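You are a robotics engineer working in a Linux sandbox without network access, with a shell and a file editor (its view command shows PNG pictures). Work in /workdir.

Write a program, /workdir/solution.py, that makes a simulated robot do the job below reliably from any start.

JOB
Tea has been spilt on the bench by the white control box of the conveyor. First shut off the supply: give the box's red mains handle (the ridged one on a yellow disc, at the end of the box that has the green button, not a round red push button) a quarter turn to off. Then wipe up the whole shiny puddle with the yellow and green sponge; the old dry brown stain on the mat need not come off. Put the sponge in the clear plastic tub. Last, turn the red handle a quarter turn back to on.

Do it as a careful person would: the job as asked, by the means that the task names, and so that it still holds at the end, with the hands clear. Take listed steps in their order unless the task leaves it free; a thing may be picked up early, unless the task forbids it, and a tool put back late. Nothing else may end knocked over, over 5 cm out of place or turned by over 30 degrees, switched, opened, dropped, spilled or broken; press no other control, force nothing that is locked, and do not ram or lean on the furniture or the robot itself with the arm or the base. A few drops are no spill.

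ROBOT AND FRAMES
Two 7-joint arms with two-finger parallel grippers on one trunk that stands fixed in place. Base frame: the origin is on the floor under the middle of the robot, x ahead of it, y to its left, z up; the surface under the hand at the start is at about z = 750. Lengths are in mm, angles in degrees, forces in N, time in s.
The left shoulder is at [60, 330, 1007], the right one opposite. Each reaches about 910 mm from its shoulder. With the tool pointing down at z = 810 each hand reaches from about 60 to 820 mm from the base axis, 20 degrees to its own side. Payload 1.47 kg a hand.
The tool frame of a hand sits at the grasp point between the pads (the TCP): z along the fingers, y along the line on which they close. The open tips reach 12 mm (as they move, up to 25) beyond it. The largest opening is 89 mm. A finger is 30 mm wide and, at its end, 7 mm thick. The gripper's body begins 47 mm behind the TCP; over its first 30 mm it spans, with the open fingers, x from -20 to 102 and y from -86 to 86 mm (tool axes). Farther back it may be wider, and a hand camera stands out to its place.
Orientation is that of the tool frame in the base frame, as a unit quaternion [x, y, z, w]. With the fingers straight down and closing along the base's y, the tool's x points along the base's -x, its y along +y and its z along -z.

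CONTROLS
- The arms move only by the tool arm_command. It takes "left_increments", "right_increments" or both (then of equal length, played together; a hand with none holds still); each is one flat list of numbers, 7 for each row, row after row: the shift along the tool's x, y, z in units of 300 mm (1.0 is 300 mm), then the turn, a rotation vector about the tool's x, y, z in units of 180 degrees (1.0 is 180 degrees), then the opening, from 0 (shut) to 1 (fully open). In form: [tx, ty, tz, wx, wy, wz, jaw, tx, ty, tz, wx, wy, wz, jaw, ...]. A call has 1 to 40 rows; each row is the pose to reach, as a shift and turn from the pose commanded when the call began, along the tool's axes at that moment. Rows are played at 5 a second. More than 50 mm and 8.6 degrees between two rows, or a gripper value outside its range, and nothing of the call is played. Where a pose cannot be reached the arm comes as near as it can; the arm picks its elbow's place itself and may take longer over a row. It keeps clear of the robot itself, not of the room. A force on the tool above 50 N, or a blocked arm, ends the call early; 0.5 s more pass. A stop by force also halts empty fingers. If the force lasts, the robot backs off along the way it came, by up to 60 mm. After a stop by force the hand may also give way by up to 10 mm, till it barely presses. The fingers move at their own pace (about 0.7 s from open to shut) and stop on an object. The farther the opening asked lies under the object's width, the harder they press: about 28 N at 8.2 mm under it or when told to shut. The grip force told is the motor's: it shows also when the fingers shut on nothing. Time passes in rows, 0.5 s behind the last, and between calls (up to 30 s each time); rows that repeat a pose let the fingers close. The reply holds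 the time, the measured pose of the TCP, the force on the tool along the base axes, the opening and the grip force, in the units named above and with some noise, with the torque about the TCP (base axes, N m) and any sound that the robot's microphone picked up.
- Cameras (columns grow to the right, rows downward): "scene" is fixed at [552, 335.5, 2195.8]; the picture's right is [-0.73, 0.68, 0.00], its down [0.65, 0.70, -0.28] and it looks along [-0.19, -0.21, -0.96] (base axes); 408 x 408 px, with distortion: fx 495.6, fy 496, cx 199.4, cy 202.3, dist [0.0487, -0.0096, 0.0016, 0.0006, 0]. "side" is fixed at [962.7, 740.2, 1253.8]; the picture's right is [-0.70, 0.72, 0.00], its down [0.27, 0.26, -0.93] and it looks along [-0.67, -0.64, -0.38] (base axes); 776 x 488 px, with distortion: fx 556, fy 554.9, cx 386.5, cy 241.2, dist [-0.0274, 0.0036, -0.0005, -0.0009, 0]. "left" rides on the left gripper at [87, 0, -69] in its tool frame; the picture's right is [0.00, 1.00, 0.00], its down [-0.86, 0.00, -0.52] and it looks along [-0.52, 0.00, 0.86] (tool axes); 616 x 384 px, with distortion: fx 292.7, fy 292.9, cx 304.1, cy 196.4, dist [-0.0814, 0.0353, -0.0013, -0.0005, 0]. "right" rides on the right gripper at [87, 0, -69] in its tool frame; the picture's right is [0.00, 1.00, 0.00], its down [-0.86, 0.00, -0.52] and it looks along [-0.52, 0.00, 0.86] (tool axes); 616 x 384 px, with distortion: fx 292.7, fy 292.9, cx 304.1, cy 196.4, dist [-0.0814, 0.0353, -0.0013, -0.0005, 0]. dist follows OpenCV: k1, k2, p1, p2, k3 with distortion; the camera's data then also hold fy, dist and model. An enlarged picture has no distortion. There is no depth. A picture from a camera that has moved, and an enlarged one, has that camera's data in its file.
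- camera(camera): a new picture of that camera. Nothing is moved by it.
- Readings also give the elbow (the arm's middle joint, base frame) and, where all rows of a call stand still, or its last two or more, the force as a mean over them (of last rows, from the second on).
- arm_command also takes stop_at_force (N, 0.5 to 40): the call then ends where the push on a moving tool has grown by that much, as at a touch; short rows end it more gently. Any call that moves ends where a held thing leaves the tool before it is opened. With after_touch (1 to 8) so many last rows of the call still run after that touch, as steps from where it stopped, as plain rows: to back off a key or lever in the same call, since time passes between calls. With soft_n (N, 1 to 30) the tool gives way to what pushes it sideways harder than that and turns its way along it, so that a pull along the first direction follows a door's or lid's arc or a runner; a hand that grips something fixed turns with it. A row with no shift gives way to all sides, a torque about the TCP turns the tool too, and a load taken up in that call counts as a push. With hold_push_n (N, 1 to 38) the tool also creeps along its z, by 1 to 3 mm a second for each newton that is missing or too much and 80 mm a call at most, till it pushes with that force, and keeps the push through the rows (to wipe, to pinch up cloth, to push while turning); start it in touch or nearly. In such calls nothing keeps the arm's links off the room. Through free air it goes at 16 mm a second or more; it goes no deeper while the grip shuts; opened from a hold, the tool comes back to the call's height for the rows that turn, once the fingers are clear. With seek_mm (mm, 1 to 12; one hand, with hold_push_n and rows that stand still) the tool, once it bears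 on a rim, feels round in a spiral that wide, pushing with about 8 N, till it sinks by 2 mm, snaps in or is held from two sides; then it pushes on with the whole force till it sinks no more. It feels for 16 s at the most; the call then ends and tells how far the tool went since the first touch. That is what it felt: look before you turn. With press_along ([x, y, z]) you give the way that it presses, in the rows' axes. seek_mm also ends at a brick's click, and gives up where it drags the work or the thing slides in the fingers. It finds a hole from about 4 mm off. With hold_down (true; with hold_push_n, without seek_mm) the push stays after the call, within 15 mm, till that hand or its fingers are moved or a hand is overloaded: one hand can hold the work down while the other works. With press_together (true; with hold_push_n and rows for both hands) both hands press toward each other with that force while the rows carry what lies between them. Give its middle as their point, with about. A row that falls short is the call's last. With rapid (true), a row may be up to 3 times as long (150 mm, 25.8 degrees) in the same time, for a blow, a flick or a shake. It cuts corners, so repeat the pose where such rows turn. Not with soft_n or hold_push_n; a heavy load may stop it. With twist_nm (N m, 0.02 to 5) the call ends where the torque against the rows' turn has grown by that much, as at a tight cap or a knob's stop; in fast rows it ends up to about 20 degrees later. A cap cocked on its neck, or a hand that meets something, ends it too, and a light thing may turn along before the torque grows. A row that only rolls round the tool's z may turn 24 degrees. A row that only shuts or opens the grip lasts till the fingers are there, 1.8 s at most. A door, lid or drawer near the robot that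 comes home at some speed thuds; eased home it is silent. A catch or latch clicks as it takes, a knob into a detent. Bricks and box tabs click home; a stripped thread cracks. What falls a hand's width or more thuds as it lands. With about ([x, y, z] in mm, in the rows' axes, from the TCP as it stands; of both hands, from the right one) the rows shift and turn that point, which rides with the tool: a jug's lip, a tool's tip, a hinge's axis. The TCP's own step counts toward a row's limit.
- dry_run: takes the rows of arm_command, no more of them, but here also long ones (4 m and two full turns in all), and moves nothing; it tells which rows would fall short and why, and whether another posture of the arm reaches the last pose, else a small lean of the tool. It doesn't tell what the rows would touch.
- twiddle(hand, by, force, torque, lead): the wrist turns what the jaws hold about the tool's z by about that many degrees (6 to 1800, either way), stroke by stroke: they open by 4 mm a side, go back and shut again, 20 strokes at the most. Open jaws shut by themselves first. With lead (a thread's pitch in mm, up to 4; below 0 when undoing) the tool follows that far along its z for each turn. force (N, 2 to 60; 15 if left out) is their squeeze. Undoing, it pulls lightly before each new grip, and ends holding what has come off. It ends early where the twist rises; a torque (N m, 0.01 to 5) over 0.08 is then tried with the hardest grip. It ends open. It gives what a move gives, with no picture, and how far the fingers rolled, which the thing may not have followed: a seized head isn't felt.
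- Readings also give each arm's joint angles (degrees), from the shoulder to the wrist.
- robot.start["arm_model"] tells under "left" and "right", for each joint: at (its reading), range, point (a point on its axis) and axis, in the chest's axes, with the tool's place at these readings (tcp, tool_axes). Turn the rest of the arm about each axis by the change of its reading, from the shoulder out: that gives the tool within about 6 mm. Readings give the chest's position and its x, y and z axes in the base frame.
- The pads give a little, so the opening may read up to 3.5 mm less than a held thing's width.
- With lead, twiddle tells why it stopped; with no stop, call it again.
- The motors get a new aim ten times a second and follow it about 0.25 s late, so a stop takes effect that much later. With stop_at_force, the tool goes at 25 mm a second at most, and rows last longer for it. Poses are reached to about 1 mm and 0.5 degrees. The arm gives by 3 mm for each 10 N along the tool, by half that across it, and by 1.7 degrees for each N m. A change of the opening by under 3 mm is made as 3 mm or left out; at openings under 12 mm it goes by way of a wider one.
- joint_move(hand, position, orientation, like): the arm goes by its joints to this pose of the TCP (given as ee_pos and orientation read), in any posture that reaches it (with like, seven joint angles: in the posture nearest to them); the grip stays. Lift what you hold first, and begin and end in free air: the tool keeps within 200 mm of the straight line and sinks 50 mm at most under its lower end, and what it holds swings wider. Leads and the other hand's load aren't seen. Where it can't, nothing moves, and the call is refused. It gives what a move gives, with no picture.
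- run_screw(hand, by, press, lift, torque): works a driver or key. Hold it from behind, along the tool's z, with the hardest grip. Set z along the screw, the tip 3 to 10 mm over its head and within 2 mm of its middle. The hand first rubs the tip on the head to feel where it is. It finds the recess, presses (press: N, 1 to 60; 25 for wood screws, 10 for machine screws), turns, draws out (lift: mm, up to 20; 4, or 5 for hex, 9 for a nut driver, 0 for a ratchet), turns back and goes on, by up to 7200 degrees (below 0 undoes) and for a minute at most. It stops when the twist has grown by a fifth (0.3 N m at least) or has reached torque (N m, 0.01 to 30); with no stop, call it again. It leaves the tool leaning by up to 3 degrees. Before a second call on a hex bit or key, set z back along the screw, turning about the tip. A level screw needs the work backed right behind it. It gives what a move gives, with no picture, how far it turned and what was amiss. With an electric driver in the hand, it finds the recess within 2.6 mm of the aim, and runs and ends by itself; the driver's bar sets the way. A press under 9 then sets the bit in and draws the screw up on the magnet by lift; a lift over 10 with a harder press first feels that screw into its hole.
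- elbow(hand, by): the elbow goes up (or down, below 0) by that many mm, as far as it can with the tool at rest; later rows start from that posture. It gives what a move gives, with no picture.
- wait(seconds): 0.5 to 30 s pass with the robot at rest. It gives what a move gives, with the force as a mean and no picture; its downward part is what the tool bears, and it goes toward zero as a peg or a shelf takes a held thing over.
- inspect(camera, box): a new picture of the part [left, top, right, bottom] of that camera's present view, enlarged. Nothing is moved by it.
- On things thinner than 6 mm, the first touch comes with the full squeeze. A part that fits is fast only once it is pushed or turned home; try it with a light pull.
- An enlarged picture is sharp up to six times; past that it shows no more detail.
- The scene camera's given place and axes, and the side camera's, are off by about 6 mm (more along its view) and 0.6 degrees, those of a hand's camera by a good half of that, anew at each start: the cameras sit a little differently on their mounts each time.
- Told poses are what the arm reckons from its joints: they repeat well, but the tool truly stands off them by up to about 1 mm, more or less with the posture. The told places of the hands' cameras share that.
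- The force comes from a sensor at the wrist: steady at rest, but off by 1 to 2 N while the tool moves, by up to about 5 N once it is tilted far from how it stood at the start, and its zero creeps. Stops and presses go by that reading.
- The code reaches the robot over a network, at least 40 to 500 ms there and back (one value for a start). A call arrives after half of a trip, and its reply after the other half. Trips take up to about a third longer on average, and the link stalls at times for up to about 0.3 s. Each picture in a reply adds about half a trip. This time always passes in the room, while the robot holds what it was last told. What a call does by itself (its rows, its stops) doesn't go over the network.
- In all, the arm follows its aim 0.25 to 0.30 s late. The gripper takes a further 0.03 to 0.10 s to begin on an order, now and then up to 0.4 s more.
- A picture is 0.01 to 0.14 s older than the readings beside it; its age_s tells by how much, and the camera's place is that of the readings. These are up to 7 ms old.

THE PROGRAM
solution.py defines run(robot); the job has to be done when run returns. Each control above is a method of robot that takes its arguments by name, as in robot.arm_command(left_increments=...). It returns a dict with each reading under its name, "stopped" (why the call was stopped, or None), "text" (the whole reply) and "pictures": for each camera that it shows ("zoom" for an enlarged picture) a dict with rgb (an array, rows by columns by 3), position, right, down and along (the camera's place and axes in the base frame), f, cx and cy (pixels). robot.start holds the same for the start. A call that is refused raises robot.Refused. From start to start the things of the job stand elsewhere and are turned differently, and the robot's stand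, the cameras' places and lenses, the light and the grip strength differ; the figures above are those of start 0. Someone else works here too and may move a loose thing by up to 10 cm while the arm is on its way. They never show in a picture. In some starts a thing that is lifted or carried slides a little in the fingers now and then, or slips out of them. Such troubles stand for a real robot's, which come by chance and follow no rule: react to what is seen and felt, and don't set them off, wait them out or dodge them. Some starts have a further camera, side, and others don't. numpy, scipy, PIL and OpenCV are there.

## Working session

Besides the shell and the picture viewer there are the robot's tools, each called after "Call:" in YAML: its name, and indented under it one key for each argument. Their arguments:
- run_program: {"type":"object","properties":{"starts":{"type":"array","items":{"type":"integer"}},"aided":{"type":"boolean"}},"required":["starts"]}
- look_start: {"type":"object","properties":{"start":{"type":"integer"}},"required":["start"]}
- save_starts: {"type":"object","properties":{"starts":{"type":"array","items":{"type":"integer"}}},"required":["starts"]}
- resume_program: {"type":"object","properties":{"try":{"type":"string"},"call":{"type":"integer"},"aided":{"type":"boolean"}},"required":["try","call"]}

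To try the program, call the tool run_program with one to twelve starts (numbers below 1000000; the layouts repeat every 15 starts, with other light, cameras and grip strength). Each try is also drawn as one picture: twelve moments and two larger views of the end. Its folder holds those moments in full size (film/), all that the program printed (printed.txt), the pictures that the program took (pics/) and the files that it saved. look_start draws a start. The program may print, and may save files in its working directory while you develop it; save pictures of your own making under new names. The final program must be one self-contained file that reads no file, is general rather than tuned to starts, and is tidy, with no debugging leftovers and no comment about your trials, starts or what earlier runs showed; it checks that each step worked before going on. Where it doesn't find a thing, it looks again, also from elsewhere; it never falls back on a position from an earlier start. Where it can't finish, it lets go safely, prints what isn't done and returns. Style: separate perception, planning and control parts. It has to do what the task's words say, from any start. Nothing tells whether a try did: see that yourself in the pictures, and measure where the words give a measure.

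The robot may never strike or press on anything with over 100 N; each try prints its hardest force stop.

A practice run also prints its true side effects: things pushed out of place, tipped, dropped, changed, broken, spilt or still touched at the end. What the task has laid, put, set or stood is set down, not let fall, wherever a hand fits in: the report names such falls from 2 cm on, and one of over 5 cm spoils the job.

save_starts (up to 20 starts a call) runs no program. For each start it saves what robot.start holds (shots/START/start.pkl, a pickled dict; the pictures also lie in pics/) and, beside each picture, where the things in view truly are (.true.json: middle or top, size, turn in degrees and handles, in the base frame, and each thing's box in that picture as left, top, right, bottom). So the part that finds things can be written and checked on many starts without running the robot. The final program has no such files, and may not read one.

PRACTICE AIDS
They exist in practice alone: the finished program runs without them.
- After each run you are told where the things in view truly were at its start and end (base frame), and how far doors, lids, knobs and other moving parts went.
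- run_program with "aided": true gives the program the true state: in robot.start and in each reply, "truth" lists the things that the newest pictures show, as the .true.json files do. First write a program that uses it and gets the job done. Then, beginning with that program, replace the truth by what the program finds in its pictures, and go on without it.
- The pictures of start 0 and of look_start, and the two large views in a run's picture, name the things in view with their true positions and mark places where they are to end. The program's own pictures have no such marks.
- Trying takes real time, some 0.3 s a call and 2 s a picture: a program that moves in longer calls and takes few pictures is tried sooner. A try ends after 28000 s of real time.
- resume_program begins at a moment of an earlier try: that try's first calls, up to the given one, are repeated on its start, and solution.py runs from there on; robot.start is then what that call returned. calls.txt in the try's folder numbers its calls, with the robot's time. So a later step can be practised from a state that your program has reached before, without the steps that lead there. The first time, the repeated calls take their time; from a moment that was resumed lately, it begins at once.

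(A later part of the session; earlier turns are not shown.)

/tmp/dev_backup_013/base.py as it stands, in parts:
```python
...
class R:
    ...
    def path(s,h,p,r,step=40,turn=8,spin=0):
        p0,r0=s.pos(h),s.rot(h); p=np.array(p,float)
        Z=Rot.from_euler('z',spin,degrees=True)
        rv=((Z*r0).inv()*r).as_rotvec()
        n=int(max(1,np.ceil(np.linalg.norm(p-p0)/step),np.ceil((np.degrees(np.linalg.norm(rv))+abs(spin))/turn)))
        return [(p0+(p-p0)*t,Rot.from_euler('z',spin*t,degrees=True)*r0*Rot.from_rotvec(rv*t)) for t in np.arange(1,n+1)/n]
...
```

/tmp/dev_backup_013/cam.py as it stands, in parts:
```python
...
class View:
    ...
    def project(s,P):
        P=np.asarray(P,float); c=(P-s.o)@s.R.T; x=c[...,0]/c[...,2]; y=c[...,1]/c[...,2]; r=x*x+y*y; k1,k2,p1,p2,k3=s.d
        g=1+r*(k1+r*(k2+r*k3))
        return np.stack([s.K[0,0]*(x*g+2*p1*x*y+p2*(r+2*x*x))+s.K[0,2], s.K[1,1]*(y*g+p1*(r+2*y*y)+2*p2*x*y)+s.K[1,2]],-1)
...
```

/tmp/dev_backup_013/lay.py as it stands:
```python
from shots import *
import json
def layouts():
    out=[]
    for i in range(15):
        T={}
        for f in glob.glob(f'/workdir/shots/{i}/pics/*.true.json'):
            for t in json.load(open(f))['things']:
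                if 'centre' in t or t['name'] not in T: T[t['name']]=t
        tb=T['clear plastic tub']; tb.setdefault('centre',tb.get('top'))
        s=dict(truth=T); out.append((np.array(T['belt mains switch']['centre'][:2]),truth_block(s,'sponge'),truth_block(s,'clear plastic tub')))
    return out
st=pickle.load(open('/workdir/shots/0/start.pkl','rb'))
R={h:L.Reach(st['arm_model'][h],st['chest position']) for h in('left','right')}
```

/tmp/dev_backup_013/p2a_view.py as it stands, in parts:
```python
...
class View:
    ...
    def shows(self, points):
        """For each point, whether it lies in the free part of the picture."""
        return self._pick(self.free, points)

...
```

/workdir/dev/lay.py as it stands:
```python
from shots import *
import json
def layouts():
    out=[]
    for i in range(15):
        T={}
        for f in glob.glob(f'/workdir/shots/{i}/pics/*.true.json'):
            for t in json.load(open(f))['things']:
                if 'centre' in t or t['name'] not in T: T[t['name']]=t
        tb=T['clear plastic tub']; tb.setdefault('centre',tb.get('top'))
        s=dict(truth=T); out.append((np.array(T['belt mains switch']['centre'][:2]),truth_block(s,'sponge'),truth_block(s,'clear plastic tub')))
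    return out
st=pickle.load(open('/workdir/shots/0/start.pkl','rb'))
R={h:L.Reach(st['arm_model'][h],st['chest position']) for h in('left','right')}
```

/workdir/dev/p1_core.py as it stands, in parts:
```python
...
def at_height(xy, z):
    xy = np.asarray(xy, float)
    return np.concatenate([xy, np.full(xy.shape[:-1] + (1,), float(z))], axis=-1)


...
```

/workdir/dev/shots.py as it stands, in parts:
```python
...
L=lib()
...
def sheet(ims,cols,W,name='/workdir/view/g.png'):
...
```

```bash
cd /workdir; ls runs/018_start33088 runs/018_start33088/pics runs/018_start33088/film | tr '\n' ' '; echo; cat runs/018_start33088/pics/$(ls runs/018_start33088/pics | grep left.json | tail -1) | head -c 900; echo; sed -n 66,86p runs/018_start33088/calls.txt | tr '\n' ';'; cat dev/p1_core.py dev/p2a_view.py dev/p2b_find.py dev/p3_plan.py dev/p4_control.py dev/p5_job.py | cmp - solution.py && echo same
```

```text
runs/018_start33088: calls.txt film film.png pics printed.txt solution.py  runs/018_start33088/film: 00_0s.png 01_14s.png 02_34s.png 03_47s.png 04_60s.png 05_71s.png 06_88s.png 07_100s.png 08_113s.png 09_126s.png 10_150s.png 11_166s.png  runs/018_start33088/pics: 000_left.json 000_left.png 000_right.json 000_right.png 000_scene.json 000_scene.png 000_side.json 000_side.png 007_right.json 007_right.png 009_right.json 009_right.png 011_right.json 011_right.png 012_zoom.json 012_zoom.png 015_right.json 015_right.png 016_zoom.json 016_zoom.png 018_right.json 018_right.png 019_zoom.json 019_zoom.png 038_right.json 038_right.png 039_zoom.json 039_zoom.png 043_left.json 043_left.png 045_left.json 045_left.png 048_left.json 048_left.png 050_left.json 050_left.png 053_left.json 053_left.png 058_left.json 058_left.png 085_left.json 085_left.png 088_left.json 088_left.png 099_left.json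 099_left.png 101_left.json 101_left.png 105_right.json 105_right.png 106_zoom.json 106_zoom.png 121_right.json 121_right.png 122_zoom.json 122_zoom.png 
{"position": [642.9, 197.7, 1059.8], "right": [-0.2164, -0.9763, -0.0039], "down": [-0.9711, 0.2149, 0.1033], "along": [-0.1001, 0.0262, -0.9946], "f": 292.7, "cx": 304.1, "cy": 196.4, "fy": 292.9, "dist": [-0.0814, 0.0353, -0.0013, -0.0005, 0], "model": "radial", "age_s": 0.036}
66 117.1 s arm_command;67 117.2 s camera;68 119.9 s arm_command;69 120.0 s camera;70 121.4 s arm_command;71 122.4 s arm_command;72 126.3 s arm_command;73 127.3 s arm_command;74 128.3 s arm_command;75 130.1 s arm_command;76 132.9 s arm_command;77 133.9 s arm_command;78 134.0 s camera;79 135.3 s arm_command;80 135.4 s camera;81 138.5 s arm_command;82 141.7 s arm_command;83 141.8 s camera;84 141.9 s inspect;85 144.3 s arm_command;86 145.9 s arm_command;same
```

```bash
cd /workdir/dev; cat > /tmp/v.py <<'E'
import sys,json,re; sys.path.insert(0,'/workdir/dev')
from shots import *
from lay import layouts
LAY=layouts(); ims=[]
def load(f):
    d=json.load(open(f[:-4]+'.json')); d['rgb']=cv2.imread(f)[:,:,::-1].copy(); return L.View(d)
def crop(v,c,half,z):
    t=np.arange(half,-half,-half/85); xy=c+np.stack(np.meshgrid(t,t,indexing='ij'),-1)
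    im=cv2.remap(v.rgb,v.project(L.at_height(xy,z)).astype(np.float32),None,cv2.INTER_CUBIC); return np.clip(im*(110/np.median(v.rgb[...,1])),0,255)
for d in sorted(glob.glob('/workdir/runs/01[78]_*')):
    n=int(d.split('start')[1]); sw,_,tub=LAY[n%15]; pc=sw+[-47,178]
    V=[load(f) for f in sorted(glob.glob(d+'/pics/*_left.png'))][1:]
    before=min(V[:-4],key=lambda v:np.linalg.norm(v.origin[:2]-pc)+abs(v.origin[2]-1060))
    after=[v for v in V[-6:-2] if v.origin[2]<1000 and v.shows(L.at_height(pc,750)) and np.linalg.norm(v.origin[:2]-pc)<230]
    after=V[-4]
    ims+= [(crop(before,pc,65,750),f'{n} before'),(crop(after,pc,65,750),'after'),(crop(V[-1],tub.centre,125,780),'tub')]
sheet(ims,9,170)
E
python /tmp/v.py
```

```text
(no output)
```

View /workdir/view/g.png

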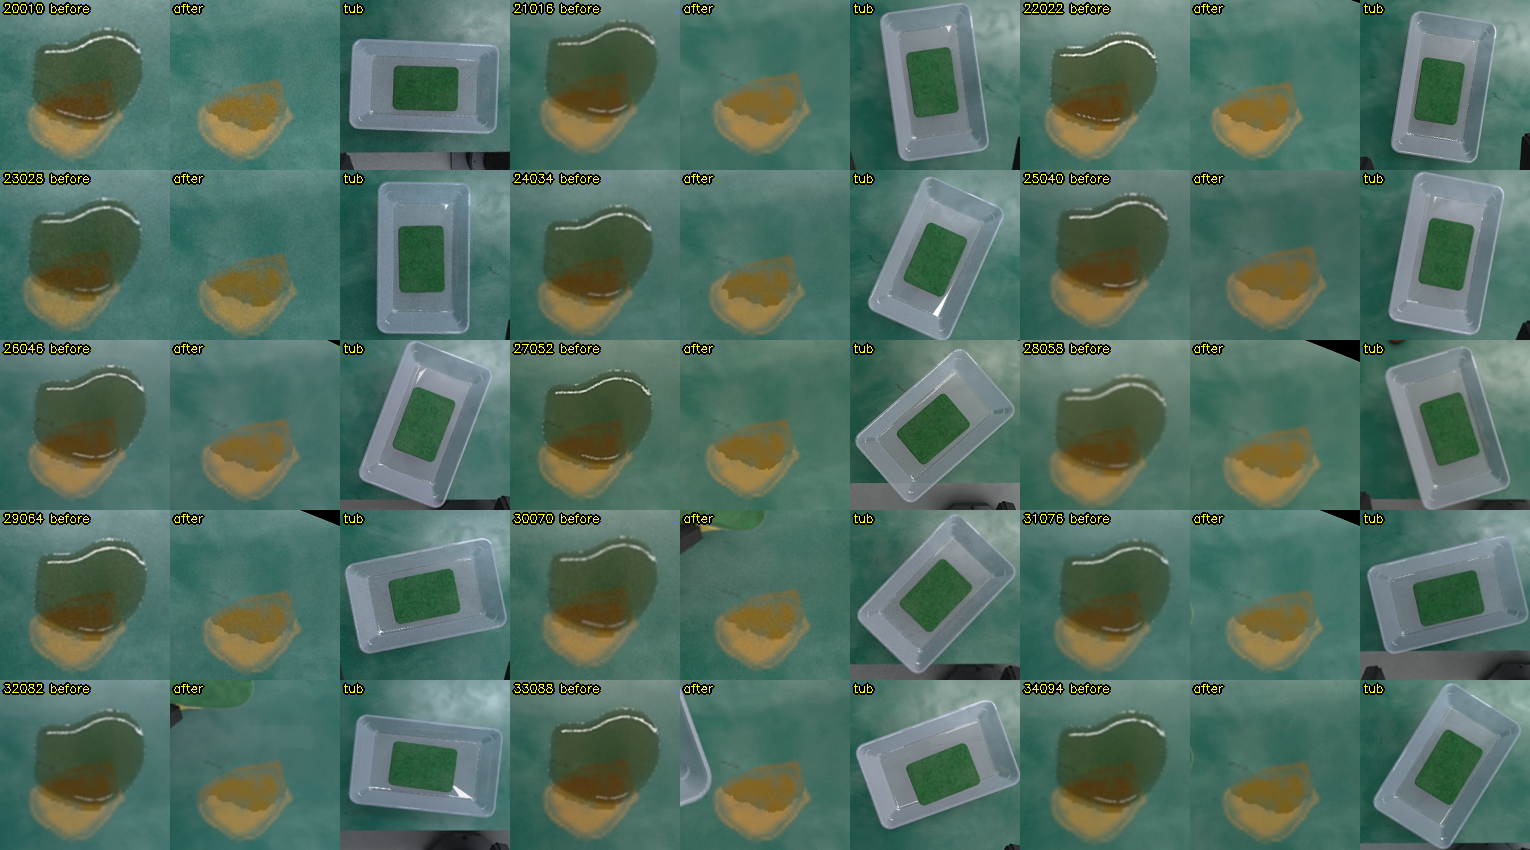

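```bash
cd /workdir/dev; cat > /tmp/v2.py <<'E'
exec(open('/tmp/v.py').read().split('for d in sorted')[0])
def crop(v,c,half,z):
    t=np.arange(half,-half,-half/190); xy=c+np.stack(np.meshgrid(t,t,indexing='ij'),-1)
    im=cv2.remap(v.rgb,v.project(L.at_height(xy,z)).astype(np.float32),None,cv2.INTER_CUBIC); return np.clip(im*(110/np.median(v.rgb[...,1])),0,255)
for n in (22022,29064):
    d=glob.glob(f'/workdir/runs/017_start{n}')[0]; sw,_,tub=LAY[n%15]; pc=sw+[-47,178]
    V=[load(f) for f in sorted(glob.glob(d+'/pics/*_left.png'))][1:]
    before=min(V[:-4],key=lambda v:np.linalg.norm(v.origin[:2]-pc)+abs(v.origin[2]-1060))
    Rr=[load(f) for f in sorted(glob.glob(d+'/pics/*_right.png'))]
    ims+=[(crop(before,pc,55,750),f'{n} before'),(crop(V[-4],pc,55,750),'after, left cam'),(crop(V[-3],pc,55,750),'after, from over the tub'),(crop(Rr[-1],pc,55,750),'end, right cam')]
sheet(ims,4,380)
E
python /tmp/v2.py
```

```text
(no output)
```

View /workdir/view/g.png

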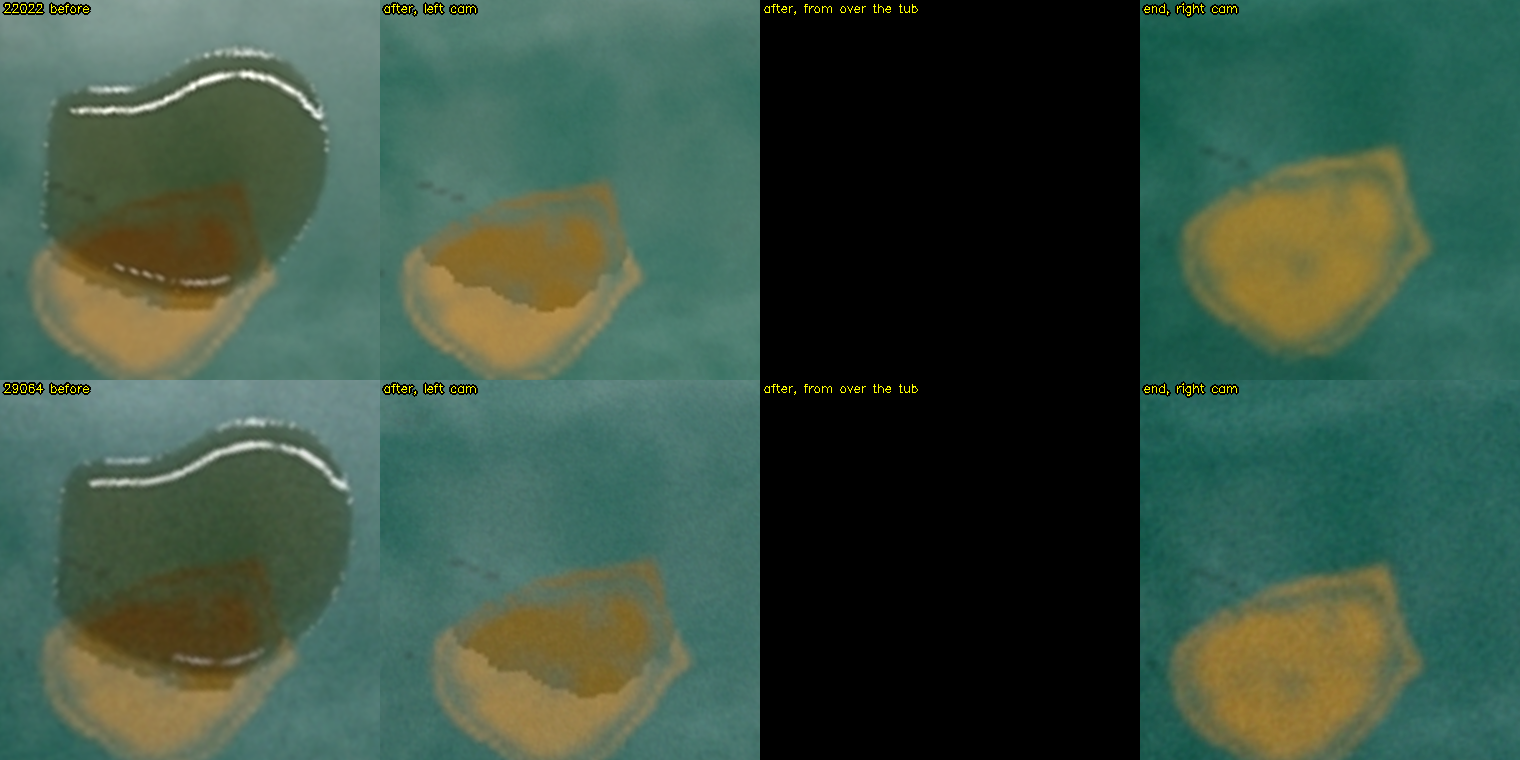

